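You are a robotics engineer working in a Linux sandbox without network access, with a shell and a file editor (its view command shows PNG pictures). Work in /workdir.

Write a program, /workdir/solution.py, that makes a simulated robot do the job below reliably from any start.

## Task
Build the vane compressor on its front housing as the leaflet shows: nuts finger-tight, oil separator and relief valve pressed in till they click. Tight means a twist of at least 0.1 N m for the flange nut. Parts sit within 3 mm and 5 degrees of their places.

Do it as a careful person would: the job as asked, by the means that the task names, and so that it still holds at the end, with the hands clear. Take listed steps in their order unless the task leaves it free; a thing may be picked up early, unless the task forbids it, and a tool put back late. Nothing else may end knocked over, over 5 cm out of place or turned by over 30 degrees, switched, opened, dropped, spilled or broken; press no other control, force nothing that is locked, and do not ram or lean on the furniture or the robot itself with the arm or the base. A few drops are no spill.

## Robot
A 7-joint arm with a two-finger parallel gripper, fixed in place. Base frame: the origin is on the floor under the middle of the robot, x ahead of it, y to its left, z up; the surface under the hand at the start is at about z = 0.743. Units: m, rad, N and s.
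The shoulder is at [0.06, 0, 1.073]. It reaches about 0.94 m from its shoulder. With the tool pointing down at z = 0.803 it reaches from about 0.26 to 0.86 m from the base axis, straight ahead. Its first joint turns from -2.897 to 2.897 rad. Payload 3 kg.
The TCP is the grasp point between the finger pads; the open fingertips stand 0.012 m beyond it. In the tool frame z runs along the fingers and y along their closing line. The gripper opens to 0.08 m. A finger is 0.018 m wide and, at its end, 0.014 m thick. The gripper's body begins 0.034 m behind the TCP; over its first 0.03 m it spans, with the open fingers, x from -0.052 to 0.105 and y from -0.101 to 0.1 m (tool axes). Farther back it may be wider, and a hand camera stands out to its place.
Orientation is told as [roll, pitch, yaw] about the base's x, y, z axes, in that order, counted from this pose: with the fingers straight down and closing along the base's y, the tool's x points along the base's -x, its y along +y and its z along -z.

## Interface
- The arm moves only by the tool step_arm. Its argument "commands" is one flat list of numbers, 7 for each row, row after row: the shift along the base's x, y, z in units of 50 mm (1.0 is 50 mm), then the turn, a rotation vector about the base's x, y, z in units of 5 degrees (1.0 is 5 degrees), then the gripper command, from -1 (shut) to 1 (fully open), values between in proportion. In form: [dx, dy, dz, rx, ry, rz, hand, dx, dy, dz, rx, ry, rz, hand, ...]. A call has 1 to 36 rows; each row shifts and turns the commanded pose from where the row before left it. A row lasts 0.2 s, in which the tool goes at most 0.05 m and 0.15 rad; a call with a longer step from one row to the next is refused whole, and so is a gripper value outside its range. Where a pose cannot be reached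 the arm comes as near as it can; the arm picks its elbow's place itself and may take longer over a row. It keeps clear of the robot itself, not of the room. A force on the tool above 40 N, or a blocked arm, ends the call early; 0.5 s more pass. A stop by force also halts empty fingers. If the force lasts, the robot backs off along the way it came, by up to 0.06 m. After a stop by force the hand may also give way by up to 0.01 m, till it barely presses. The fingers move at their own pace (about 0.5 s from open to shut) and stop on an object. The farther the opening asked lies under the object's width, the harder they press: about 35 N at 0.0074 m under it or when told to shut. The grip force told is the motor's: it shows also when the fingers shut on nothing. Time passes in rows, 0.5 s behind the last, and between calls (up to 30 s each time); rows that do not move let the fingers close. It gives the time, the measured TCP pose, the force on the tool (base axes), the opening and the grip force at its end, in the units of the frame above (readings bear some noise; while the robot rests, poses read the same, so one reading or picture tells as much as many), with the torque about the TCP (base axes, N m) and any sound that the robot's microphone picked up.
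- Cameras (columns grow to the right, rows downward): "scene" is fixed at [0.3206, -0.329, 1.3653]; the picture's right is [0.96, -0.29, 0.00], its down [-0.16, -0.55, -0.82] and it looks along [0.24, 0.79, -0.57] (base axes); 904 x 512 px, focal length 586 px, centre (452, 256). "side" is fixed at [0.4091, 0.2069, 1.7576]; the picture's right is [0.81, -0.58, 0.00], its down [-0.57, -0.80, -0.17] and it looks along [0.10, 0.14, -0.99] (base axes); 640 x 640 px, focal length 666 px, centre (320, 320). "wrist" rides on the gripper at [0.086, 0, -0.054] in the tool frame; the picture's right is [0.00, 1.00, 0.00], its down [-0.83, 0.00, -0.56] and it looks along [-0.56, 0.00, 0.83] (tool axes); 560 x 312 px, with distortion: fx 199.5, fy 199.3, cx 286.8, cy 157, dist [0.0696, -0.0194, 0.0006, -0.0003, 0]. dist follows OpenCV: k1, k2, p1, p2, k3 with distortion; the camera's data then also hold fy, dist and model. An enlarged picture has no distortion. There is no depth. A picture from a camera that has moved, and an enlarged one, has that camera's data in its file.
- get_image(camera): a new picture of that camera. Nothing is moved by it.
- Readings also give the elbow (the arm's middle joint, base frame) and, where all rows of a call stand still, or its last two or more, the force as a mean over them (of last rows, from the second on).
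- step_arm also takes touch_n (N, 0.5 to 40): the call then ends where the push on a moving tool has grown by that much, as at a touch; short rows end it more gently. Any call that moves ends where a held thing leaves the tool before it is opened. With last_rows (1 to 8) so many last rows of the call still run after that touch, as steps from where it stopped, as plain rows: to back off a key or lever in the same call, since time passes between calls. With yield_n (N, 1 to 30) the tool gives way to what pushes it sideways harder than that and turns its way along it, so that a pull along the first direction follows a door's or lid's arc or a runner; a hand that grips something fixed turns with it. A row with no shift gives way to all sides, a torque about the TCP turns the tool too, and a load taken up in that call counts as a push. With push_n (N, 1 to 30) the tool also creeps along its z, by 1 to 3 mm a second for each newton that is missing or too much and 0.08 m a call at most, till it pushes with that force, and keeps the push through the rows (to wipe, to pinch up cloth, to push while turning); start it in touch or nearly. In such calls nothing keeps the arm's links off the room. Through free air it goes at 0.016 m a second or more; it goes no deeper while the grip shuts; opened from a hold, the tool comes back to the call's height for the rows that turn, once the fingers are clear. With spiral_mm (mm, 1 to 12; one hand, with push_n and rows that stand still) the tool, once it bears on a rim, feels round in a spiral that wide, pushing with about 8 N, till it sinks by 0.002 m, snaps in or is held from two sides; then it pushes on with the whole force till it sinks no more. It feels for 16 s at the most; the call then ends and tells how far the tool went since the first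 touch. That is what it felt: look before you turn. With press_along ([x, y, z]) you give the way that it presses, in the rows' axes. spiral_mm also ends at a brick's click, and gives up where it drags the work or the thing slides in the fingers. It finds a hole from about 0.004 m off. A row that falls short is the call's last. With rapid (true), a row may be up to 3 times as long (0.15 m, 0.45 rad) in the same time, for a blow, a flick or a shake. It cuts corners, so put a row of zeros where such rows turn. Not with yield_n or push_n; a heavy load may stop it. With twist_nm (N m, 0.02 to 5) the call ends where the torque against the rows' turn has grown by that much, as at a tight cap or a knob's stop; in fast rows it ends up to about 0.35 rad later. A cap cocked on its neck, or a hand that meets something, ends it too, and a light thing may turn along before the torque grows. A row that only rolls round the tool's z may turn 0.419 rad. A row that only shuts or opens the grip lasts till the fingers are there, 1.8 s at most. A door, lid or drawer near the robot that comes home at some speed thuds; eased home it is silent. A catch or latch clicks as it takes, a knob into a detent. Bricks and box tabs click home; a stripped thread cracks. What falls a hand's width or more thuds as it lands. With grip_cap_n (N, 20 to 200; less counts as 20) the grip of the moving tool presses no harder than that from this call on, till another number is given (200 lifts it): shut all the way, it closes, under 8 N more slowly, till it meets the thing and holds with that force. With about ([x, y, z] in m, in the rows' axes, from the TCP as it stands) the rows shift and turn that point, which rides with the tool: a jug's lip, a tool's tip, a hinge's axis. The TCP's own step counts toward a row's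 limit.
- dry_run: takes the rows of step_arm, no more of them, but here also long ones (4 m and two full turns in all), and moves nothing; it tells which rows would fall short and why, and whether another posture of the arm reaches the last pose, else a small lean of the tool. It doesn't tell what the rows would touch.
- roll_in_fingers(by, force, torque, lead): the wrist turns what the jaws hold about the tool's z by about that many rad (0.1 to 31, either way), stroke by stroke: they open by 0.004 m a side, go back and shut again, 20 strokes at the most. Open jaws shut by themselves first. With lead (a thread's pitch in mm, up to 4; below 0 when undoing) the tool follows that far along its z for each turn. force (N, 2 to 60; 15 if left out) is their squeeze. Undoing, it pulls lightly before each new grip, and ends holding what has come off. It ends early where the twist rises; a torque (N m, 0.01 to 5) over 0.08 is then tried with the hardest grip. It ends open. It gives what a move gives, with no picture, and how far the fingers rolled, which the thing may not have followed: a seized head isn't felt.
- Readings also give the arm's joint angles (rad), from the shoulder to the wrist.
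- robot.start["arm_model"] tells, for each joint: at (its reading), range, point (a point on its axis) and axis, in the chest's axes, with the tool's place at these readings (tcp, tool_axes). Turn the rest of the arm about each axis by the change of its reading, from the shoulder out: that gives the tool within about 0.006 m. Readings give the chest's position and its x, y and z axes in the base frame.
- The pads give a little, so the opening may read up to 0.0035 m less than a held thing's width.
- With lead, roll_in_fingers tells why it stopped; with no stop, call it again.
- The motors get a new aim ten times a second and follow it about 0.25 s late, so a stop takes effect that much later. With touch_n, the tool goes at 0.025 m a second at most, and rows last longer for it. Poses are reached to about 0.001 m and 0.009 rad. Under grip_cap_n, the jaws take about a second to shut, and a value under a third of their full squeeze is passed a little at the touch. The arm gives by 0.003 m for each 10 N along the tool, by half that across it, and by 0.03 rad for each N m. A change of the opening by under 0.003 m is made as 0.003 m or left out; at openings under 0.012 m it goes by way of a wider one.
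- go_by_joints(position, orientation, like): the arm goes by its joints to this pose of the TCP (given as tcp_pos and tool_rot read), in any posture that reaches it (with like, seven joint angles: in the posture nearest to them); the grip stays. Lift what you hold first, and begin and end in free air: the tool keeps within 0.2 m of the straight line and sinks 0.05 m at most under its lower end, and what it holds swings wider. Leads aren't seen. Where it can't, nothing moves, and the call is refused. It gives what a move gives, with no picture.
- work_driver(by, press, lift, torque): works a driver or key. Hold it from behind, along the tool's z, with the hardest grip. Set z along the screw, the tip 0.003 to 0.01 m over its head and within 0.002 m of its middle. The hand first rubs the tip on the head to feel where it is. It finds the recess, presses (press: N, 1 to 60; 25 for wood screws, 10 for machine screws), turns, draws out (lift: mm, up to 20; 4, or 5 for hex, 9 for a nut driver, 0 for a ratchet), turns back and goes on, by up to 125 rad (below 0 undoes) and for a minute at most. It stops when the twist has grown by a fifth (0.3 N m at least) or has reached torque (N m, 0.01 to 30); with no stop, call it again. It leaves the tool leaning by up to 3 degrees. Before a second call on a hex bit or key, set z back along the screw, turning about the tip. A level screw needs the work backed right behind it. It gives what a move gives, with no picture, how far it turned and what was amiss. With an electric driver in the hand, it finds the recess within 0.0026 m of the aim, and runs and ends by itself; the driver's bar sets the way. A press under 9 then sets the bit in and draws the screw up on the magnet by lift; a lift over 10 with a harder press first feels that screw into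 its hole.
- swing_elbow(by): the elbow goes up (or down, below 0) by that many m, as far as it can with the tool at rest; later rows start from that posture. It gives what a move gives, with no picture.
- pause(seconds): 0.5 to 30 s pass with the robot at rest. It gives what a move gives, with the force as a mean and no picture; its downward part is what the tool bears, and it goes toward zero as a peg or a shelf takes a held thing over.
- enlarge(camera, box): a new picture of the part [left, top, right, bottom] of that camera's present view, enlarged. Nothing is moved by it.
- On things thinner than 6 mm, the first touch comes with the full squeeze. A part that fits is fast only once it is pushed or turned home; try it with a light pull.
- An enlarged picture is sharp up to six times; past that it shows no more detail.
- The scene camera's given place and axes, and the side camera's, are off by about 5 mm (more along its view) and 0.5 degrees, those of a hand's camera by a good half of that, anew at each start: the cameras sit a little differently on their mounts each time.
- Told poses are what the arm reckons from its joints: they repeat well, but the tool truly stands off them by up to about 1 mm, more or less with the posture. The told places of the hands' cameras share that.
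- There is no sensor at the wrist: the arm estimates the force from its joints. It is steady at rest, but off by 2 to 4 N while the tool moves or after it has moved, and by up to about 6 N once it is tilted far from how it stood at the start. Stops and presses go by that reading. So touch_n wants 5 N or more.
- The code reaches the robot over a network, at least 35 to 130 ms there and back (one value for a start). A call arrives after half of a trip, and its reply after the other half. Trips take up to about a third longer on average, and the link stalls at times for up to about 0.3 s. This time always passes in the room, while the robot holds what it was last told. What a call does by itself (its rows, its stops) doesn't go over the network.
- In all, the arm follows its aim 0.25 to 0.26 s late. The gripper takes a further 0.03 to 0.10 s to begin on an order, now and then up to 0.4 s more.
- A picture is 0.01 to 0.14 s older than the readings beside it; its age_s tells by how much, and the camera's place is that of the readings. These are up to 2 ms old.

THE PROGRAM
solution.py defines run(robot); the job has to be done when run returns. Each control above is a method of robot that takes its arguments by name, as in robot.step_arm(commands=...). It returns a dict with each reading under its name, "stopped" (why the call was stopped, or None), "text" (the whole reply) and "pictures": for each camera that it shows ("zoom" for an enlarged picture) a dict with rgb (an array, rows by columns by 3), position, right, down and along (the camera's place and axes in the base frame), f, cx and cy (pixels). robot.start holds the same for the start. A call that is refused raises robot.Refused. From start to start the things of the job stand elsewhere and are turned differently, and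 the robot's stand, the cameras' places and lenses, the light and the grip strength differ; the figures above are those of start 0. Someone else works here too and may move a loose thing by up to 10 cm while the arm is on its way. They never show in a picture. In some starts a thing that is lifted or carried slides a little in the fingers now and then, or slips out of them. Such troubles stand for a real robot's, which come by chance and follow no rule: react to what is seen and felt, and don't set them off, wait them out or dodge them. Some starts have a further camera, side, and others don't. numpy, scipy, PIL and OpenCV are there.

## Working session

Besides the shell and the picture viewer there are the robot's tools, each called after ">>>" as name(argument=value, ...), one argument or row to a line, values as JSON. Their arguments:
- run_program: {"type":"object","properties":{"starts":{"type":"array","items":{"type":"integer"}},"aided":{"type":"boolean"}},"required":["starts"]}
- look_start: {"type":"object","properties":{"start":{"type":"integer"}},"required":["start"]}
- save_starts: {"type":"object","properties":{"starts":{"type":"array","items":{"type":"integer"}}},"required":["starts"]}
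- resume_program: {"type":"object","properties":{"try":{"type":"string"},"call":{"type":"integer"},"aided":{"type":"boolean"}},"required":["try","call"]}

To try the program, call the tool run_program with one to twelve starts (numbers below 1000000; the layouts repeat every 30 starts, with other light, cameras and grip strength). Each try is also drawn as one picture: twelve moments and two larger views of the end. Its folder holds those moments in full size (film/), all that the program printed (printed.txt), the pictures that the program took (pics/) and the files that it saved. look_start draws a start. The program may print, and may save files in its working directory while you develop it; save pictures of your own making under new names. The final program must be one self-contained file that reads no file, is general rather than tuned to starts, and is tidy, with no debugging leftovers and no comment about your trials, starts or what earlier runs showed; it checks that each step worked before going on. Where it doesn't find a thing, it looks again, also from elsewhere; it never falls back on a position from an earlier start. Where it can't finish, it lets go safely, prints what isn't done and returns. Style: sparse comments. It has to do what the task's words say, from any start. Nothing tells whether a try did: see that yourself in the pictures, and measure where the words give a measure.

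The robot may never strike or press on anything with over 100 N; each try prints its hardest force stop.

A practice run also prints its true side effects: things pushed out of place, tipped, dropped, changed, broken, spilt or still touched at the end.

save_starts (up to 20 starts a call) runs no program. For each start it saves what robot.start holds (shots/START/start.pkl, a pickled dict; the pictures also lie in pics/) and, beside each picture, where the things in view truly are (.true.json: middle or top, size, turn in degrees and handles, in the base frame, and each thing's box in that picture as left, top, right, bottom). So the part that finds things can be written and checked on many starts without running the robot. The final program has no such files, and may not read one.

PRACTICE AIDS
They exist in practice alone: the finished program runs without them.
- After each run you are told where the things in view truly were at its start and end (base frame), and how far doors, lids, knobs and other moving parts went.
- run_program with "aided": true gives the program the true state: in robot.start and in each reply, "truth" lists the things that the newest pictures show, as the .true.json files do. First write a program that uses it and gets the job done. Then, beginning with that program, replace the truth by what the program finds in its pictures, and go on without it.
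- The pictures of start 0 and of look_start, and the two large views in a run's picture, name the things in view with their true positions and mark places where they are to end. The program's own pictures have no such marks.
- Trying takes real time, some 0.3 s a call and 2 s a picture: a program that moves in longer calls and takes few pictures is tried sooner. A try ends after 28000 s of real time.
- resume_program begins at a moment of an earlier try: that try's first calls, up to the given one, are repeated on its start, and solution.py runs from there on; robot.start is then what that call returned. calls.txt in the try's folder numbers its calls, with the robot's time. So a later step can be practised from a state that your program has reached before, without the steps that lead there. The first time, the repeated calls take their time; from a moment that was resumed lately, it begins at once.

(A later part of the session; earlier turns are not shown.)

View /tmp/m.png

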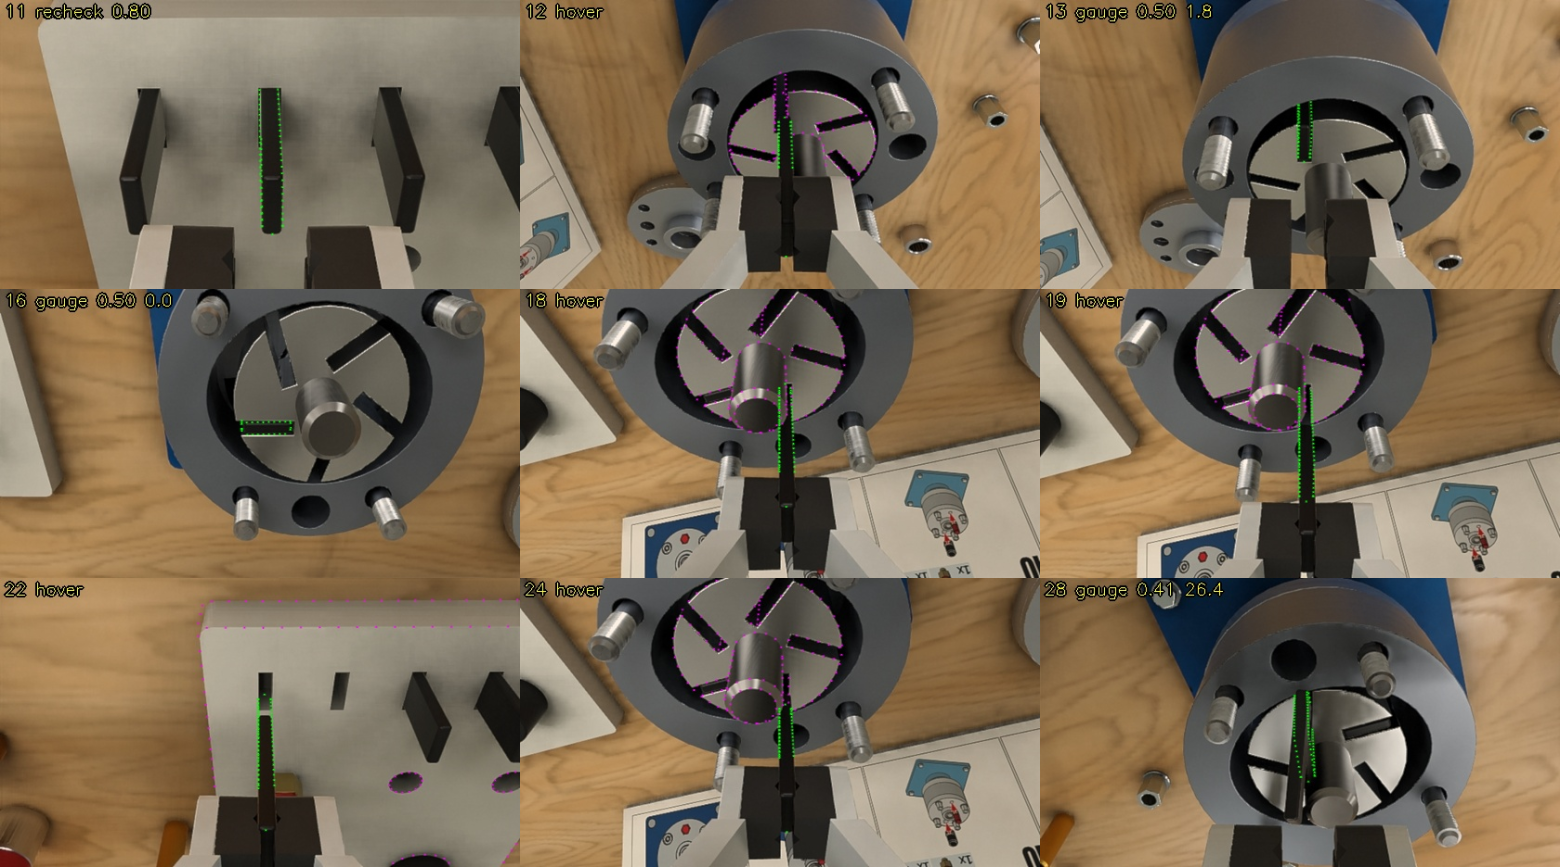

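```bash
cd /workdir && wc -l src/*.py && cat src/a_core.py src/b_parts.py
```

```text
   90 src/a_core.py
  256 src/b_parts.py
  287 src/c_vision.py
  228 src/d_arm.py
  118 src/e_bench.py
  264 src/f_survey.py
  164 src/g_plan.py
  340 src/h_job.py
 1747 total
"""Builds the vane compressor. Lengths are in mm, poses are 4x4 matrices in the base frame."""
import itertools
from collections import namedtuple
from contextlib import suppress
from functools import cache, cached_property

import cv2
import numpy as np
from scipy.spatial import cKDTree
from scipy.spatial.transform import Rotation

DEG = np.pi / 180
EX, EY, EZ = np.eye(3)
norm = np.linalg.norm


def unit(v):
    return v / (norm(v, axis=-1, keepdims=True) + 1e-12)


def shift(x=0.0, y=0.0, z=0.0):
    pose = np.eye(4)
    pose[:3, 3] = x, y, z
    return pose


def turn(vector):
    pose = np.eye(4)
    pose[:3, :3] = cv2.Rodrigues(np.asarray(vector, float))[0]
    return pose


def spin(angle):
    return turn(EZ * angle)


def placed(pose, point):
    pose = pose.copy()
    pose[:3, 3] = point
    return pose


def inv(pose):
    back = np.eye(4)
    back[:3, :3] = pose[:3, :3].T
    back[:3, 3] = -pose[:3, 3] @ pose[:3, :3]
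    return back


def apply(pose, points):
    return np.asarray(points) @ pose[:3, :3].T + pose[:3, 3]


def between(a, b):
    """Rotation vector that turns pose a into pose b."""
    return Rotation.from_matrix(b[:3, :3] @ a[:3, :3].T).as_rotvec()


def swing(a, b):
    """Shortest rotation vector that takes direction a to direction b."""
    axis = np.cross(a, b)
    return unit(axis) * np.arctan2(norm(axis), np.dot(a, b))


def heading(v):
    return np.arctan2(v[1], v[0])


def polar(radius, angle):
    return np.array([radius * np.cos(angle), radius * np.sin(angle), 0.0])


def wrap(angle):
    return (angle + np.pi) % (2 * np.pi) - np.pi


def ramp(x, zero, one):
    return np.clip((x - zero) / (one - zero), 0, 1)


def lattice(*axes):
    return np.stack(np.meshgrid(*axes, indexing='ij'), -1).reshape(-1, len(axes))


def tilt(pose):
    return np.arccos(np.clip(pose[2, 2], -1, 1))


def about(point, rotation):
    return shift(*point) @ turn(rotation) @ shift(*-point)


# ---------------------------------------------------------------- shapes

STEEL, BLACK, RED, BRASS, BLUE, PALE, WOOD, UNPAINTED = range(8)
STUDS = [polar(41, a * DEG) for a in (55, 125, 220, 320)]
FACE_HEIGHT = 62.0
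STUD_TOP = 61.4


def line_edge(a, b, step, radius=0.0, weight=1.0):
    """Edge samples as rows of point, tangent, rounding radius and weight."""
    a, b = np.array(a, float), np.array(b, float)
    n = max(1, round(norm(b - a) / step))
    points = a + (np.arange(n)[:, None] + 0.5) / n * (b - a)
    return np.hstack([points, np.tile([*unit(b - a), radius, weight], (n, 1))])


class Lathe:
    """Body of revolution; the profile lists (radius, z) from the bottom up."""

    def __init__(self, profile, paint=STEEL, at=np.eye(4), stretch=1.0, weight=1.0):
        self.r, self.z = np.array(profile, float).T
        self.paint, self.at, self.stretch, self.weight = paint, at, stretch, weight
        wide = self.r.max() * stretch
        self.corners = lattice([-wide, wide], [-wide, wide], self.z[[0, -1]])

    def distance(self, x, y, z):
        side = np.hypot(x / self.stretch, y) - np.interp(z, self.z, self.r)
        return np.maximum(side, np.maximum(self.z[0] - z, z - self.z[-1]))

    def edges(self, step):
        for r, z in zip(self.r, self.z):
            a = np.linspace(0, 2 * np.pi, max(14, int(2 * np.pi * r / step)), endpoint=False)
            c, s, o = np.cos(a), np.sin(a), np.zeros_like(a)
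            tangent = unit(np.c_[-s * self.stretch, c, o])
            yield np.c_[r * c * self.stretch, r * s, o + z, tangent, o, o + 1]
        for k in np.flatnonzero(np.diff(self.r) == 0):
            if self.stretch == 1:
                yield line_edge(EZ * self.z[k], EZ * self.z[k + 1], step, self.r[k])


class Box:
    def __init__(self, low, high, paint=STEEL, at=np.eye(4), radius=0.0, weight=1.0):
        self.half = np.subtract(high, low) / 2 - radius
        self.at = at @ shift(*np.add(low, high) / 2)
        self.paint, self.radius, self.weight = paint, radius, weight
        self.corners = lattice(*[[-1, 1]] * 3) * (self.half + radius)

    def distance(self, *xyz):
        q = [abs(v) - h for v, h in zip(xyz, self.half)]
        outside = np.sqrt(sum(np.maximum(v, 0) ** 2 for v in q))
        return outside + np.minimum(np.maximum.reduce(q), 0) - self.radius

    def edges(self, step):
        for a, b in itertools.combinations(lattice(*[[-1, 1]] * 3), 2):
            if (a != b).sum() == 1:
                yield line_edge(a * self.half, b * self.half, step, self.radius)


class Hexagon:
    def __init__(self, flats, low, high, paint=STEEL, at=np.eye(4), weight=1.0):
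        self.half, self.low, self.high = flats / 2, low, high
        self.paint, self.at, self.weight = paint, at, weight
        self.ring = [polar(self.half / np.cos(30 * DEG), k * 60 * DEG) for k in range(7)]
        self.corners = np.array([p + EZ * z for p in self.ring for z in (low, high)])

    def distance(self, x, y, z):
        side = np.maximum(abs(y), abs(y) / 2 + abs(x) * np.cos(30 * DEG)) - self.half
        return np.maximum(side, np.maximum(self.low - z, z - self.high))

    def edges(self, step):
        for a, b in zip(self.ring, self.ring[1:]):
            yield line_edge(a + EZ * self.low, a + EZ * self.high, step * 2)
            for z in (self.low, self.high):
                yield line_edge(a + EZ * z, b + EZ * z, step)


class ArcMark:
    """One of the two black ports on the housing's face."""
    paint, weight, half = BLACK, 2.0, 15.7 * DEG
    corners = lattice([26, 33], [-9, 9], [-1, 0.3])

    def __init__(self, angle):
        self.at = spin(angle)

    def distance(self, x, y, z):
        return np.maximum.reduce([abs(np.hypot(x, y) - 30) - 2.85, (abs(np.arctan2(y, x)) - self.half) * 30,
                                  z - 0.3, -1 - z])

    def edges(self, step):
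        rim = [polar(r, a * self.half) + 0.3 * EZ for r, way in ((27.15, 1), (32.85, -1))
               for a in np.linspace(-way, way, 7)]
        return [line_edge(a, b, step / 2) for a, b in zip(rim, rim[1:] + rim[:1])]


class Shape:
    """Solids less holes. fold: turns about z that look alike (0: any); two_way: either end may be up."""

    def __init__(self, name, solids, holes=(), fold=1, two_way=False):
        self.name, self.solids, self.holes = name, list(solids), list(holes)
        self.fold, self.two_way = fold, two_way
        corners = np.vstack([apply(s.at, s.corners) for s in self.solids])
        self.low, self.high = corners.min(0), corners.max(0)
        self.middle = (self.low + self.high) / 2
        self.size = (self.high - self.low).max()
        self.radius = norm(self.high - self.low) / 2
        self.aspects = {}

    @staticmethod
    def distances(bodies, points):
        return [b.distance(*np.moveaxis(apply(inv(b.at), points), -1, 0)) for b in bodies]

    def distance(self, points):
        solid = np.minimum.reduce(self.distances(self.solids, points))
        return np.maximum.reduce([solid] + [-d for d in self.distances(self.holes, points)])

    @cached_property
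    def edges(self):
        rows = []
        for body in self.solids + self.holes:
            for e in body.edges(self.size ** 0.75 / 9):
                if body.weight and not (body in self.holes and e[0, 6]):
                    rows.append(np.c_[apply(body.at, e[:, :3]), e[:, 3:6] @ body.at[:3, :3].T,
                                      e[:, 6], e[:, 7] * body.weight])
        rows = np.vstack(rows)
        return np.vstack([rows, rows[rows[:, 6] > 0] * [1, 1, 1, 1, 1, 1, -1, 1]])

    @cached_property
    def skin(self):
        """Surface samples in random order, as rows of point, normal and paint."""
        step = np.clip(self.size / 80, 0.9, 4.0)
        points = lattice(*[np.arange(a - step / 3, b + step, step) for a, b in zip(self.low, self.high)])
        points = np.vstack([c[abs(self.distance(c)) < step / 2] for c in np.array_split(points, 20)])
        normals = unit(np.column_stack([self.distance(points + e) - self.distance(points - e)
                                        for e in np.eye(3) * 0.02]))
        points -= normals * self.distance(points)[:, None]
        paints = np.array([s.paint for s in self.solids])[np.argmin(self.distances(self.solids, points), 0)]
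        return np.random.default_rng(0).permutation(np.c_[points, normals, paints])

    @cached_property
    def feelers(self):
        points = np.vstack([self.edges[:, :3], self.skin[:500, :3]] + [apply(s.at, s.corners) for s in self.solids])
        return points[abs(self.distance(points)) < 0.3]

    def nearest(self, points, limit):
        points = points[((points > self.low - limit) & (points < self.high + limit)).all(1)]
        return min(self.distance(points).min(), limit) if len(points) else limit

    def lowest(self, pose):
        return (self.feelers @ pose[2, :3]).min() + pose[2, 3]

    def hides(self, points, eye):
        """Which points this shape hides from the eye, all in its own frame."""
        rays = unit(eye - points)
        mid = ((self.middle - points) * rays).sum(1)
        half = np.sqrt(np.maximum(self.radius ** 2 - ((self.middle - points) ** 2).sum(1) + mid ** 2, 0))
        near, far = np.maximum(mid - half, 0), np.minimum(mid + half, norm(eye - points, axis=1))
        hidden = far > near
        if hidden.any():
            steps = near[hidden, None] + (far - near)[hidden, None] * np.linspace(0, 1, 28) ** 1.7
            probes = points[hidden, None] + rays[hidden, None] * steps[..., None]
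            hidden[hidden] = self.distance(probes.reshape(-1, 3)).reshape(steps.shape).min(1) < -0.12
        return hidden

    def aspect(self, eye):
        """Edge and skin samples that show from about this eye."""
        ray = eye - self.middle
        key = (*np.round(unit(ray) * 16), round(np.log(norm(ray)) * 5))
        if key not in self.aspects:
            points = outline(self.edges, eye)
            real = abs(self.distance(points)) < 0.1
            edges = self.edges[real][~self.hides(points[real], eye)]
            skin = self.skin[:700]
            skin = skin[((unit(eye - skin[:, :3]) * skin[:, 3:6]).sum(1) > 0.3) & (skin[:, 6] != UNPAINTED)]
            self.aspects[key] = edges, skin[~self.hides(skin[:, :3], eye)]
        return self.aspects[key]

    def twins(self, count=24):
        """Poses in which the shape covers itself."""
        n = self.fold or count
        poses = [spin(2 * np.pi * k / n) for k in range(n)]
        if self.two_way:
            poses += [p @ shift(z=self.high[2]) @ turn(EY * np.pi) for p in poses]
        return poses


def outline(edges, eye):
    """Moves the samples of rounded edges to where the eye sees their rim."""
    return edges[:, :3] + edges[:, 6:7] * unit(np.cross(edges[:, 3:6], eye - edges[:, :3]))


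def rod(radius, low, high, paint=STEEL, where=(0, 0), **more):
    return Lathe([(radius, low), (radius, high)], paint, shift(*where), **more)


SLEEVE_HOLES = [(0, 39.6), (0, -39.6)]
SEPARATOR_PORT, VALVE_PORT = (0, 34), (0, -35)
LEAFLET_LEAN = 27 * DEG
TRAY_TOP = 18.0

HOUSING = Shape(
    'front housing',
    [rod(50, -15.6, 0), rod(30, -52, -15.6, BLUE, weight=0), ArcMark(20 * DEG), ArcMark(200 * DEG),
     Box((-69.5, -64.5, -62), (69.5, 64.5, -52), BLUE, weight=0.3)]
    + [rod(3.62, 0, 46.7, UNPAINTED, p) for p in STUDS]
    + [Lathe([(4, 46.7), (4, STUD_TOP - 1), (3.2, STUD_TOP)], STEEL, shift(*p), weight=0.5) for p in STUDS]
    + [rod(7, -52, -46, STEEL, p, weight=0) for p in lattice([-59, 59], [-54, 54])],
    [rod(12.15, -15.5, 0.01)])
BEARING = Shape(
    'needle bearing', [Lathe([(11.1, 0), (12, 0.9), (12, 14.6), (11.1, 15.5)])],
    [Lathe([(8.95, -0.01), (8.25, 0.7), (8.25, 14.8), (8.95, 15.51)])], fold=0, two_way=True)
CYLINDER = Shape(
    'oval cylinder', [rod(49.9, 0, 40)],
    [rod(28, -0.01, 40.01, stretch=1.25)] + [rod(4.5, -0.01, 40.01, where=p) for p in STUDS]
    + [rod(6.85, -0.01, 40.01, where=p) for p in SLEEVE_HOLES], two_way=True)
ROTOR = Shape(
    'slotted rotor',
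    [rod(7, 0, 14, BLACK), rod(8, 14, 38), rod(27.4, 38, 77.5), Lathe([(8, 77.5), (8, 102.2), (6.2, 104)])],
    [Box((8, 5.7, 37.99), (30, 10.3, 77.51), at=spin(k * 72 * DEG), weight=2) for k in range(5)], fold=5)
VANE = Shape('vane', [Box((-8, -2, 0), (8, 2, 39.4), BLACK, radius=0.9)], fold=2, two_way=True)
SLEEVE = Shape(
    'valve sleeve', [Lathe([(5.5, 0), (6.5, 1), (6.5, 38.4), (5.5, 39.4)], BRASS)],
    [rod(4.75, -0.01, 39.41)], fold=0, two_way=True)
PLATE = Shape(
    'end plate', [rod(50, 0, 14), rod(18, 14, 25.5)],
    [rod(12.25, 10, 25.51), rod(9, -0.01, 10.01, weight=0), rod(5.8, -0.01, 14.01, where=SEPARATOR_PORT),
     rod(4.25, -0.01, 14.01, where=VALVE_PORT)] + [rod(4.5, -0.01, 14.01, where=p) for p in STUDS])
NUT = Shape('flange nut', [rod(8.5, 0, 2.3), Hexagon(12.9, 2.3, 18)], [rod(4.4, -0.01, 18.01)], fold=6)
VALVE = Shape(
    'relief valve',
    [rod(4, 0, 8, UNPAINTED), Hexagon(14, 8, 18, UNPAINTED, weight=0.5), Lathe([(7, 18), (7, 36.5), (5.5, 38)], RED)],
    fold=6)
SEPARATOR = Shape(
    'oil separator',
    [rod(5.5, 0, 8, UNPAINTED), rod(11, 8, 16, BLACK), rod(11, 16, 23, UNPAINTED),
     Lathe([(11, 23), (11, 41.5), (8.5, 44)], BLACK)], fold=0)
TRAY = Shape(
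    'tray', [Box((-83, -72.6, 0), (113, 73.7, TRAY_TOP), PALE), rod(16.8, TRAY_TOP, 42, BLACK, (67.2, 30.8))],
    [rod(6.75, 5, TRAY_TOP + 0.01, where=(-7, y)) for y in (8.55, 52.55)])
LEAFLET = Shape('leaflet', [Box((-210, 0, 0), (210, 3, 297), PALE, turn(-EX * LEAFLET_LEAN))])

FINGERTIP = 12.5
FINGER = Shape('finger', [
    Box((-8.8, 0, -5.5), (8.8, 14.2, FINGERTIP)), Box((-10.5, 4, -36), (10.5, 26, -23)),
    Box((-10, -7, -21), (10, 0, 0), at=shift(0, 14.2, -5.5) @ turn(EX * 34 * DEG))])
HAND = Shape('hand', [
    Box((-19.5, -101, -62), (19.5, 101, -34), radius=4), Box((-29, -103, -104), (29, 103, -54), radius=10),
    Box((-52, -21, -100), (-25, 21, -52)), Box((-32, -95, -150), (32, 0, -104)), rod(50, -270, -104),
    Box((-13, -14, -13), (13, 14, 13), at=shift(87, 0, -58) @ turn(-EY * 34 * DEG)),
    Box((-70, -7, -8), (0, 7, 8), at=shift(87, 0, -60) @ turn(-EY * 28 * DEG))])
FOREARM = Shape('forearm', [Box((-52, -85, -52), (300, 85, 52), radius=48)])


def fingers(tool, gap):
    return [(FINGER, tool @ spin(side) @ shift(y=gap / 2)) for side in (0, np.pi)]
```

```bash
cd /workdir && cat src/c_vision.py src/d_arm.py
```

```text
# ---------------------------------------------------------------- vision

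RESTING = np.array([30, 30, 0.01, 1e-5, 1e-5, 1.0])
LEVEL = np.array([30, 30, 20, 1e-5, 1e-5, 1.0])
LOOSE = np.array([30, 30, 8, 0.3, 0.3, 1.0])
FIXED = np.full(6, 1e-5)
BINS = 8
BEECH = np.array([160.0, 122, 76])


class Camera:
    """What sets a camera apart: mount corrects its told pose, gain its colours."""

    def __init__(self, picture):
        self.mount = np.eye(4)
        pixels = np.asarray(picture['rgb'], float).reshape(-1, 3)
        wood = pixels[(pixels[:, 0] > 1.4 * pixels[:, 2]) & (pixels[:, 1] > 40)]
        self.gain = BEECH / np.median(wood, axis=0) if len(wood) > 2000 else np.ones(3)


class View:
    """One undistorted picture; screens are (shape, pose) pairs that stand in its way."""

    def __init__(self, picture, camera, screens=()):
        self.camera = camera
        self.rgb = (picture['rgb'] * camera.gain).astype(np.float32)
        self.told = shift(*np.array(picture['position']) * 1000)
        axes = np.column_stack([picture[k] for k in ('right', 'down', 'along')])
        self.told[:3, :3] = Rotation.from_matrix(axes).as_matrix()
        self.f, self.centre = picture['f'], np.array([picture['cx'], picture['cy']]) - 0.5
        self.extent = np.array(self.rgb.shape[1::-1])
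        self.screens = list(screens)
        self.layer_cache = {}

    @property
    def pose(self):
        return self.told @ self.camera.mount

    @property
    def eye(self):
        return self.pose[:3, 3]

    def project(self, points):
        q = apply(inv(self.pose), points)
        return q[..., :2] / np.maximum(q[..., 2:], 1) * self.f + self.centre

    def shows(self, pixels, margin=2):
        return ((pixels > margin) & (pixels < self.extent - 1 - margin)).all(-1)

    def at_height(self, pixel, z):
        ray = self.pose[:3, :3] @ np.append((pixel - self.centre) / self.f, 1)
        return self.eye + ray * (z - self.eye[2]) / min(ray[2], -1e-3)

    def pixel_size(self, point):
        return max(apply(inv(self.pose), point)[2], 1) / self.f

    @cached_property
    def gradients(self):
        return structure(self.rgb, 0.8)

    @cached_property
    def paints(self):
        return paint_maps(cv2.GaussianBlur(self.rgb, (0, 0), 0.7))

    @cached_property
    def wood(self):
        size = int(self.f / 25) | 1
        return cv2.morphologyEx((self.paints[WOOD] > 0.5).astype(np.uint8), cv2.MORPH_OPEN, np.ones((size, size)))

    def layers(self, level):
        """Edge maps by direction, then paint maps, of the picture shrunk by sqrt(2) ** level."""
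        if level not in self.layer_cache:
            scale = 2 ** (-level / 2)
            rgb = cv2.resize(self.rgb, None, fx=scale, fy=scale, interpolation=cv2.INTER_AREA)
            tensor = structure(rgb, 0.5)
            maps = np.array([edge_strength(tensor, polar(1, np.pi * k / BINS)) for k in range(BINS)], np.float32)
            maps = np.array([cv2.GaussianBlur(m / (m + 5), (0, 0), 0.6) for m in maps])
            maps -= 0.5 * np.roll(maps, BINS // 2, 0)
            self.layer_cache[level] = np.concatenate([maps, paint_maps(rgb)])
        return self.layer_cache[level]

    def features(self, shape, pose, screens=None):
        """Edge and skin samples of a shape that this view can see, in the shape's frame."""
        eye = apply(inv(pose), self.eye)
        edges, skin = shape.aspect(eye)
        rays = unit(skin[:, :3] - eye)
        mirrored = rays - 2 * skin[:, 3:6] * (rays * skin[:, 3:6]).sum(1, keepdims=True)
        # Steel looks grey only where it mirrors the ceiling.
        skin = skin[(skin[:, 6] != STEEL) | (mirrored @ pose[2, :3] > 0.2)]
        if screens is not None:
            points = apply(pose, np.vstack([outline(edges, eye), skin[:, :3]]))
            points += unit(self.eye - points) * 1.5
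            seen = self.shows(self.project(points))
            for other, where in self.screens + list(screens):
                seen[seen] = ~other.hides(apply(inv(where), points[seen]), apply(inv(where), self.eye))
            edges, skin = edges[seen[:len(edges)]], skin[seen[len(edges):]]
        return edges, skin

    def trace(self, edges, pose):
        """Points, pixels and pixel normals of edge samples."""
        points = apply(pose, outline(edges, apply(inv(pose), self.eye)))
        pixels = self.project(points)
        along = unit(self.project(points + 0.1 * edges[:, 3:6] @ pose[:3, :3].T) - pixels)
        return points, pixels, along[:, ::-1] * [1, -1]

    def probe(self, pixels, normals, spread):
        """Offset to the picture's edges near each pixel, and how well they agree with it."""
        steps = np.arange(-np.ceil(5 * spread) - 1, np.ceil(5 * spread) + 2) / 2
        at = (pixels[:, None] + normals[:, None] * steps[:, None]).astype(np.float32)
        tensor = cv2.remap(self.gradients, at[..., 0], at[..., 1], cv2.INTER_CUBIC)
        g = edge_strength(tensor, normals[:, None])
        left, mid, right = g[:, :-2], g[:, 1:-1], g[:, 2:]
        offset = steps[1:-1] + np.clip(0.25 * (right - left) / np.maximum(2 * mid - left - right, 1e-3), -1, 1)
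        weight = (mid > left) * (mid >= right) * mid ** 2 / (mid ** 2 + 9) * np.exp(-0.5 * (offset / spread) ** 2)
        pull = weight ** 2 * np.sqrt(mid)
        return (pull * offset).sum(1) / (pull.sum(1) + 1e-9), weight.max(1)


def structure(rgb, blur):
    image = cv2.GaussianBlur(np.sqrt(rgb + 6) * 16, (0, 0), blur)
    gx, gy = (cv2.Scharr(image, -1, *d, scale=1 / 32) for d in ((1, 0), (0, 1)))
    return np.dstack([(gx * gx).sum(2), (gx * gy).sum(2), (gy * gy).sum(2)])


def edge_strength(tensor, normal):
    xx, xy, yy = np.moveaxis(tensor, -1, 0)
    across = xx * normal[..., 0] ** 2 + 2 * xy * normal[..., 0] * normal[..., 1] + yy * normal[..., 1] ** 2
    return np.sqrt(np.maximum(across - 3 * abs(xx + yy - across), 0))


def paint_maps(rgb):
    r, g, b = np.moveaxis(np.log(rgb + 6), -1, 0)
    value, warm, red = rgb.max(2), r - b, r - g
    grey = ramp(warm, 0.55, 0.35) * ramp(warm, -0.7, -0.45)
    return np.array([
        grey * ramp(value, 30, 50),
        ramp(value, 75, 50) * ramp(abs(warm), 0.8, 0.5),
        ramp(red, 0.7, 1.0) * ramp(g - b, 0.7, 0.4),
        ramp(g - b, 0.7, 0.95) * ramp(red, -0.1, 0.05),
        ramp(warm, -0.5, -0.9),
        grey * ramp(value, 60, 90),
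        ramp(warm, 0.35, 0.5) * ramp(g - b, 0.95, 0.8) * ramp(red, 0.6, 0.5) * ramp(red, 0.08, 0.16)
        * ramp(value, 35, 50)], np.float32)


def refine(shape, pose, views, slack=RESTING, frame=np.eye(4), screens=(), spread=1.5, camera=None):
    """Draws the shape onto the pictures' edges. slack: how far it may shift and turn, in the axes of frame."""
    axes = frame[:3, :3]
    prior = 1 / np.r_[slack, [3, 3, 4, 0.01, 0.01, 0.01]] ** 2
    moved = np.zeros(12)
    for k, width in enumerate(np.r_[np.geomspace(spread, 0.25, 9), 0.2, 0.2]):
        if k % 4 == 0:
            samples = [view.features(shape, pose, screens)[0] for view in views]
        pivot = apply(pose, shape.middle)
        normal, rhs = np.diag(prior), -prior * moved
        for view, edges in zip(views, samples):
            if len(edges) < 5:
                continue
            points, pixels, normals = view.trace(edges, pose)
            sigma = np.clip(width / view.pixel_size(pivot), 0.8, 16)
            offset, weight = view.probe(pixels, normals, sigma)
            q = apply(inv(view.pose), points)
            in_camera = np.c_[normals, -(normals * q[:, :2]).sum(1) / q[:, 2]] * view.f / q[:, 2:]
            in_base = in_camera @ view.pose[:3, :3].T
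            jacobian = np.c_[in_base @ axes, np.cross(points - pivot, in_base) @ axes,
                             np.c_[-in_camera, np.cross(in_camera, q)] * (camera is not None)]
            weight = weight * edges[:, 7] / sigma ** 2
            normal += jacobian.T @ (jacobian * weight[:, None])
            rhs += jacobian.T @ (offset * weight)
        step = np.linalg.solve(normal, rhs)
        moved += step
        pose = shift(*pivot + axes @ step[:3]) @ turn(axes @ step[3:6]) @ shift(*-pivot) @ pose
        if camera:
            camera.mount = camera.mount @ shift(*step[6:9]) @ turn(step[9:])
    return pose


def evidence(shape, pose, views, screens=()):
    """Shares of the shape's edges and paint that the pictures confirm, and the share of it in sight."""
    sums = np.zeros(5)
    for view in views:
        edges, skin = view.features(shape, pose, screens)
        sums[4] += view.features(shape, pose)[0][:, 7].sum()
        if len(edges):
            _, pixels, normals = view.trace(edges, pose)
            spread = np.clip(0.22 / view.pixel_size(apply(pose, shape.middle)), 0.8, 8)
            sums[:2] += view.probe(pixels, normals, spread)[1] @ edges[:, 7], edges[:, 7].sum()
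        u, v = np.round(view.project(apply(pose, skin[:, :3]))).astype(int).T
        sums[2:4] += view.paints[skin[:, 6].astype(int), v, u].sum(), len(skin)
    return sums[0] / (sums[1] + 3), sums[2] / (sums[3] + 0.5), sums[1] / (sums[4] + 1)


def match(shape, pose, views, screens=()):
    edges, paint, _ = evidence(shape, pose, views, screens)
    return edges * (0.3 + 0.7 * ramp(paint, 0.1, 0.6))


def bare_share(points, views, screens=()):
    """For each point, the share of pictures that show the bare table there; a half where none shows it."""
    bare, seen = np.zeros((2, len(points)))
    for view in views:
        pixels = view.project(points)
        shown = view.shows(pixels)
        for shape, pose in view.screens + list(screens):
            shown[shown] = ~shape.hides(apply(inv(pose), points[shown]), apply(inv(pose), view.eye))
        u, v = np.round(pixels[shown]).astype(int).T
        bare[shown] += view.wood[v, u]
        seen += shown
    return (bare + 0.1) / (seen + 0.2)


def scan(shape, view, stances, around, reach, keep=4):
    """Slides the shape, in each stance (a pose over the origin), across the picture; best poses first."""
    height = np.mean([apply(s, shape.middle)[2] for s in stances])
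    middle = view.at_height(view.extent / 2, height)
    wanted = np.clip(shape.size / 45, 0.55, 6.0)
    level = max(0, round(2 * np.log2(wanted / view.pixel_size(middle))))
    scale = 2 ** (-level / 2)
    half = int(np.clip(min(0.05, 9 / shape.size) * view.f * scale, 3, 16))
    pad = 2 * half + 1
    layers = np.pad(view.layers(level), ((0, 0), (pad, pad), (pad, pad)))
    _, rows, columns = layers.shape
    slides = lattice(*[np.arange(-half, half + 1)] * 2)
    offsets = slides @ [1, columns]
    main_paint = BINS + np.bincount(shape.skin[:, 6].astype(int))[:UNPAINTED].argmax()
    stances = [s for k in range(4) for s in stances[k::4]]
    found = []
    for pixel in lattice(*[np.arange(half, n * scale + half, pad) / scale for n in view.extent]):
        spot = view.at_height(pixel, height)
        size = view.pixel_size(spot) / scale
        if norm(spot[:2] - around[:2]) > reach + 2 * half * size:
            continue
        u, v = (pixel * scale).astype(int) + pad
        r = int(half + 0.5 * shape.size / size)
        if layers[main_paint, max(v - r, 0):v + r, max(u - r, 0):u + r].sum() < 0.03 * (shape.size / size) ** 2:
            continue
        best, top = [], 0
        for count, stance in enumerate(stances):
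            if count > 3 + len(stances) / 4 and top < 0.3:
                break
            centre = apply(stance, shape.middle)
            pose = shift(*view.at_height(pixel, centre[2]) - centre) @ stance
            edges, skin = view.features(shape, pose)
            edges, skin = edges[::len(edges) // 130 + 1], skin[:30]
            _, pixels, normals = view.trace(edges, pose)
            layer = np.r_[np.round(heading(normals.T) / np.pi * BINS) % BINS, BINS + skin[:, 6]]
            pixels = np.vstack([pixels, view.project(apply(pose, skin[:, :3]))])
            cells = np.clip(np.round((pixels + 0.5) * scale - 0.5) + pad, half, [columns - half - 1, rows - half - 1])
            index = (layer * rows * columns + cells @ [1, columns]).astype(int)
            weights = np.r_[edges[:, 7] / (edges[:, 7].sum() + 1), np.full(len(skin), 0.3 / (len(skin) + 1))]
            scores = weights.astype(np.float32) @ layers.take(index[:, None] + offsets)
            k = scores.argmax()
            top = max(top, scores[k])
            spot = view.at_height(pixel + slides[k] / scale, centre[2])
            if norm(spot[:2] - around[:2]) < reach:
                best.append((scores[k], spot, shift(*spot - centre) @ stance))
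        found += sorted(best, key=lambda c: -c[0])[:6]
    chosen = []
    for score, spot, pose in sorted(found, key=lambda c: -c[0]):
        if len(chosen) < keep and score > 0.22 and all(
                norm(spot - s) > 0.3 * shape.size or norm(between(pose, p)) > 0.6 for s, p in chosen):
            chosen.append((spot, pose))
    return [pose for _, pose in chosen]


def headings(shape, stance, fold=1):
    """The stance at every heading that looks different."""
    span = np.ptp(apply(stance, shape.skin[:300, :3])[:, :2], axis=0).max()
    count = int(np.ceil(min(60, span * 1.5) / fold)) if fold else 1
    return [spin(2 * np.pi * k / count / max(fold, 1)) @ stance for k in range(count)]


def upright(shape, z):
    return headings(shape, shift(z=z), shape.fold)


def best_of(scored):
    return max(scored, key=lambda c: c[0], default=(0, None))


def detect(shape, view, stances, around, reach, slack=RESTING, screens=(), keep=4):
    """Scored poses of the shape in one picture, best first."""
    poses = [refine(shape, p, [view], slack, screens=screens, spread=max(1.0, shape.size / 35))
             for p in scan(shape, view, stances, around, reach, keep)]
    return sorted(((match(shape, p, [view], screens), p) for p in poses), key=lambda c: -c[0])


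# ---------------------------------------------------------------- arm

DOWN = np.diag([-1.0, 1, -1, 1])
SHOULDER = np.array([60.0, 0, 1073])
WRIST_CAMERA = np.array([[0, -0.827, -0.562, 85], [1, 0, 0, 0], [0, -0.562, 0.827, -55], [0, 0, 0, 1]])
MID_TWIST, TWIST_RANGE = 0.8, 2.7
STIFFNESS = 3.4


class Setback(Exception):
    """A step went wrong and may be tried again."""


class Slipped(Setback):
    """The part is not where it should be."""


class Blocked(Setback):
    """The robot ended a move early."""


class Unfinished(Exception):
    """The job cannot go on."""


def tool_pose(point, yaw, lean=np.zeros(3)):
    return shift(*point) @ turn(lean) @ spin(yaw) @ DOWN


def posture(tool):
    """The tool's lean, the arm's azimuth and the wrist's twist against it."""
    lean = swing(-EZ, tool[:3, 2])
    azimuth = heading(apply(tool, -207 * EZ) - SHOULDER)
    yaw = heading(-(turn(-lean) @ tool)[:3, 0])
    return lean, azimuth, wrap(yaw - azimuth - MID_TWIST) + MID_TWIST


def wrist_of(tool, lean, azimuth):
    return apply(tool, -207 * EZ) - apply(turn(lean), polar(88, azimuth))


def forearm(tool):
    wrist = wrist_of(tool, *posture(tool)[:2])
    back = SHOULDER - wrist
    bend = np.arccos(np.clip((back @ back + 393 ** 2 - 327 ** 2) / (2 * 393 * norm(back)), -1, 1))
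    return shift(*wrist) @ spin(heading(back)) @ turn(-EY * (np.arcsin(unit(back)[2]) + 0.7 * bend))


def strain(tool):
    """0 where the arm is at ease, over 1 where it cannot hold the pose."""
    lean, azimuth, twist = posture(tool)
    wrist = wrist_of(tool, lean, azimuth) - SHOULDER
    sideways = abs(lean @ polar(1, azimuth))
    return max(0, (norm(wrist) - 674) / 40, (260 - norm(wrist[:2])) / 80,
               (abs(twist - MID_TWIST) + 0.5 * sideways - TWIST_RANGE) / 0.3 + 1)


def glide(a, b, step, turn_step=0.13, eased=True):
    """Poses from a to b, turning the wrist the way that its joint allows."""
    (lean_a, *yaw_a), (lean_b, *yaw_b) = posture(a), posture(b)
    yaw_a, yaw_b = sum(yaw_a), sum(yaw_b)
    need = max(norm(b[:3, 3] - a[:3, 3]) / step, (abs(yaw_b - yaw_a) + norm(lean_b - lean_a)) / turn_step)
    speeds = np.ones(max(1, int(np.ceil(need))))
    if eased and need > 0.6:
        speeds = np.r_[0.4, speeds, 0.3]
    return [tool_pose(a[:3, 3] + s * (b[:3, 3] - a[:3, 3]), yaw_a + s * (yaw_b - yaw_a),
                      lean_a + s * (lean_b - lean_a)) for s in np.cumsum(speeds) / speeds.sum()]


class Arm:
    """The robot's moves. aim is the commanded pose; grasp is the tool's pose in the frame of the held thing."""

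    def __init__(self, robot, bench):
        self.robot, self.bench, self.reading = robot, bench, robot.start
        self.aim, self.opening = self.pose, self.gap
        self.camera = self.held = self.grasp = None
        self.held_gap = 0.0
        self.heard = ''
        self.out_of_reach = []

    @property
    def pose(self):
        rotation = Rotation.from_euler('xyz', self.reading['tool_rot']).as_rotvec()
        return shift(*np.array(self.reading['tcp_pos']) * 1000) @ turn(rotation) @ DOWN

    @property
    def gap(self):
        return self.reading['finger_gap'] * 1000

    @property
    def force(self):
        return np.array(self.reading['ft_force'])

    @property
    def load_pose(self):
        return self.pose @ inv(self.grasp)

    def rows(self, start, poses):
        hand = float(np.clip(self.opening / 40 - 1, -1, 1))
        return [float(v) for a, b in zip([start] + poses, poses)
                for v in (*(b[:3, 3] - a[:3, 3]) / 50, *between(a, b) / (5 * DEG), hand)]

    def can_follow(self, poses):
        if all(strain(p) < 0.2 and norm(posture(p)[0]) < 0.2 for p in poses):
            return True
        try:
            reply = self.robot.dry_run(commands=self.rows(self.aim, poses[::-max(2, len(poses) // 30 + 1)][::-1]))
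        except self.robot.Refused:
            note('dry run refused')  #DBG
            return False
        if 'would fall short' in reply: note('dry', reply['text'][:200], desc(poses[-1]), np.array(posture(poses[-1])[0]), posture(poses[-1])[1:], strain(poses[-1]))  #DBG
        return 'would fall short' not in reply

    def reaches(self, tool):
        if not self.can_follow(glide(self.aim, shift(z=40) @ tool, 40, 0.2, False) + [tool]):
            self.out_of_reach.append(tool)
        return not self.fails_at(tool)

    def fails_at(self, tool):
        return any(norm(tool[:3, 3] - p[:3, 3]) < 30 and norm(between(tool, p)) < 0.15 for p in self.out_of_reach)

    def take(self, reading):
        self.reading = reading
        self.heard += str(reading.get('heard') or '')
        if reading.get('heard'): note('heard', reading['heard'])  #DBG

    def follow(self, poses, **options):
        """Runs one row for each pose; True if a touch ended it."""
        for k in range(0, len(poses), 36):
            start, batch = self.aim, poses[k:k + 36]
            self.take(self.robot.step_arm(commands=self.rows(start, batch), **options))
            why = self.reading['stopped'] or ''
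            touched = 'as was asked' in why
            if touched:
                way = unit(batch[-1][:3, 3] - start[:3, 3])
                self.aim = shift(*way * (way @ (self.pose[:3, 3] - batch[-1][:3, 3]))) @ batch[-1]
            else:
                self.aim = self.pose if why else batch[-1]
            if self.held and ('left the tool' in why or self.gap < 0.4 * self.held_gap):
                raise Slipped(f'the {self.held.shape.name} slipped out of the fingers')
            if touched:
                return True
            if why:
                raise Blocked(why)
        return False

    def move(self, goal, step=40, **options):
        return self.follow(glide(self.aim, goal, step, eased=not options), **options)

    def nudge(self, vector, step=15, **options):
        return self.move(shift(*vector) @ self.aim, step, **options)

    def travel(self, goal, opening=None):
        """Goes up, across and down to the goal; the fingers take the new opening once they are up."""
        opening = self.opening if opening is None else opening
        for ascent, rest in self.bench.routes(self.aim, goal, self.gap if self.held else opening, self.held, self.grasp):
            if self.can_follow(ascent + rest):
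                if opening != self.opening:
                    self.follow(ascent)
                    self.opening, ascent = opening, []
                self.follow(ascent + rest)
                if norm(self.pose[:3, 3] - goal[:3, 3]) > 3 or norm(between(self.pose, goal)) > 0.02:
                    note('off course', (self.pose - goal)[:3, 3], between(self.pose, goal))  #DBG
                    self.aim = self.pose
                    self.move(goal, 15)
                return
        raise Setback('no free way for the arm')

    def settle(self, goal, point=np.zeros(3), tolerance=0.6, tries=4):
        """Steers till a point that rides with the tool is where the goal pose has it."""
        self.follow(glide(self.aim, goal, 12) + [goal])
        for k in range(tries):
            miss, twist = apply(goal, point) - apply(self.pose, point), between(self.pose, goal)
            twist *= norm(twist) > 0.009
            if norm(miss * [1, 1, 0.6]) < tolerance + 0.06 * k and not twist.any():
                break
            miss -= np.cross(twist, goal[:3, :3] @ point)
            self.aim = placed(turn(-0.8 * twist) @ self.aim, self.aim[:3, 3] - 0.75 * miss)
            self.follow([goal] * 2)
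        note('  settled', k, apply(self.pose, point) - apply(goal, point), between(goal, self.pose) * 100)  #DBG

    def press(self, force):
        """Pushes down in small steps, giving way sideways, till the tool stands still under the force."""
        bias, top = self.force * [1, 1, 0], self.pose[2, 3]
        low, still = top, False
        for _ in range(30):
            load = self.force - bias
            note('  press', round(low - top, 1), round(low - self.aim[2, 3], 1), self.force, round(self.gap, 1))  #DBG
            if still and load[2] > force - 1 or low < top - 45:
                break
            down = np.clip(force / STIFFNESS - (low - self.aim[2, 3]), still, 5)
            try:
                self.follow([shift(*np.clip(load[:2] * 0.12, -1, 1), -down) @ self.aim] * 3)
            except Blocked:
                break
            low, still = self.pose[2, 3], low - self.pose[2, 3] < 0.2
        self.move(placed(self.aim, self.pose[:3, 3]), 4)

    def feel_in(self):
        with suppress(Blocked):
            self.follow([self.aim] * 2, push_n=8, spiral_mm=3, press_along=[0, 0, -1])
        note('spiral', self.reading['text'][-330:])  #DBG
        self.aim = self.pose

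    def grip(self, opening):
        self.opening = opening
        self.follow([self.aim])

    def roll(self, **options):
        self.take(self.robot.roll_in_fingers(**options))
        self.aim, self.opening = self.pose, self.gap
        note('roll', options, self.reading['text'])  #DBG
        return self.reading['text']

    def look(self, point, radius):
        """A wrist picture of the ball round a point."""
        q = apply(inv(self.pose @ WRIST_CAMERA), point)
        ray = q[:2] / max(q[2], 20)
        spread = min(ray @ ray, 2)
        centre = ray * 199.5 * (1 + 0.07 * spread - 0.02 * spread ** 2) + [287, 157]
        half = np.clip(radius / max(q[2], 20) * 210, 26, 156) * np.array([560 / 312, 1])
        centre = np.clip(centre, half, [560, 312] - half)
        box = [int(round(v)) for v in (*centre - half, *centre + half)]
        picture = self.robot.enlarge(camera='wrist', box=box)['pictures']['zoom']
        self.camera = self.camera or Camera(picture)
        return View(picture, self.camera, fingers(self.pose, self.gap))
```

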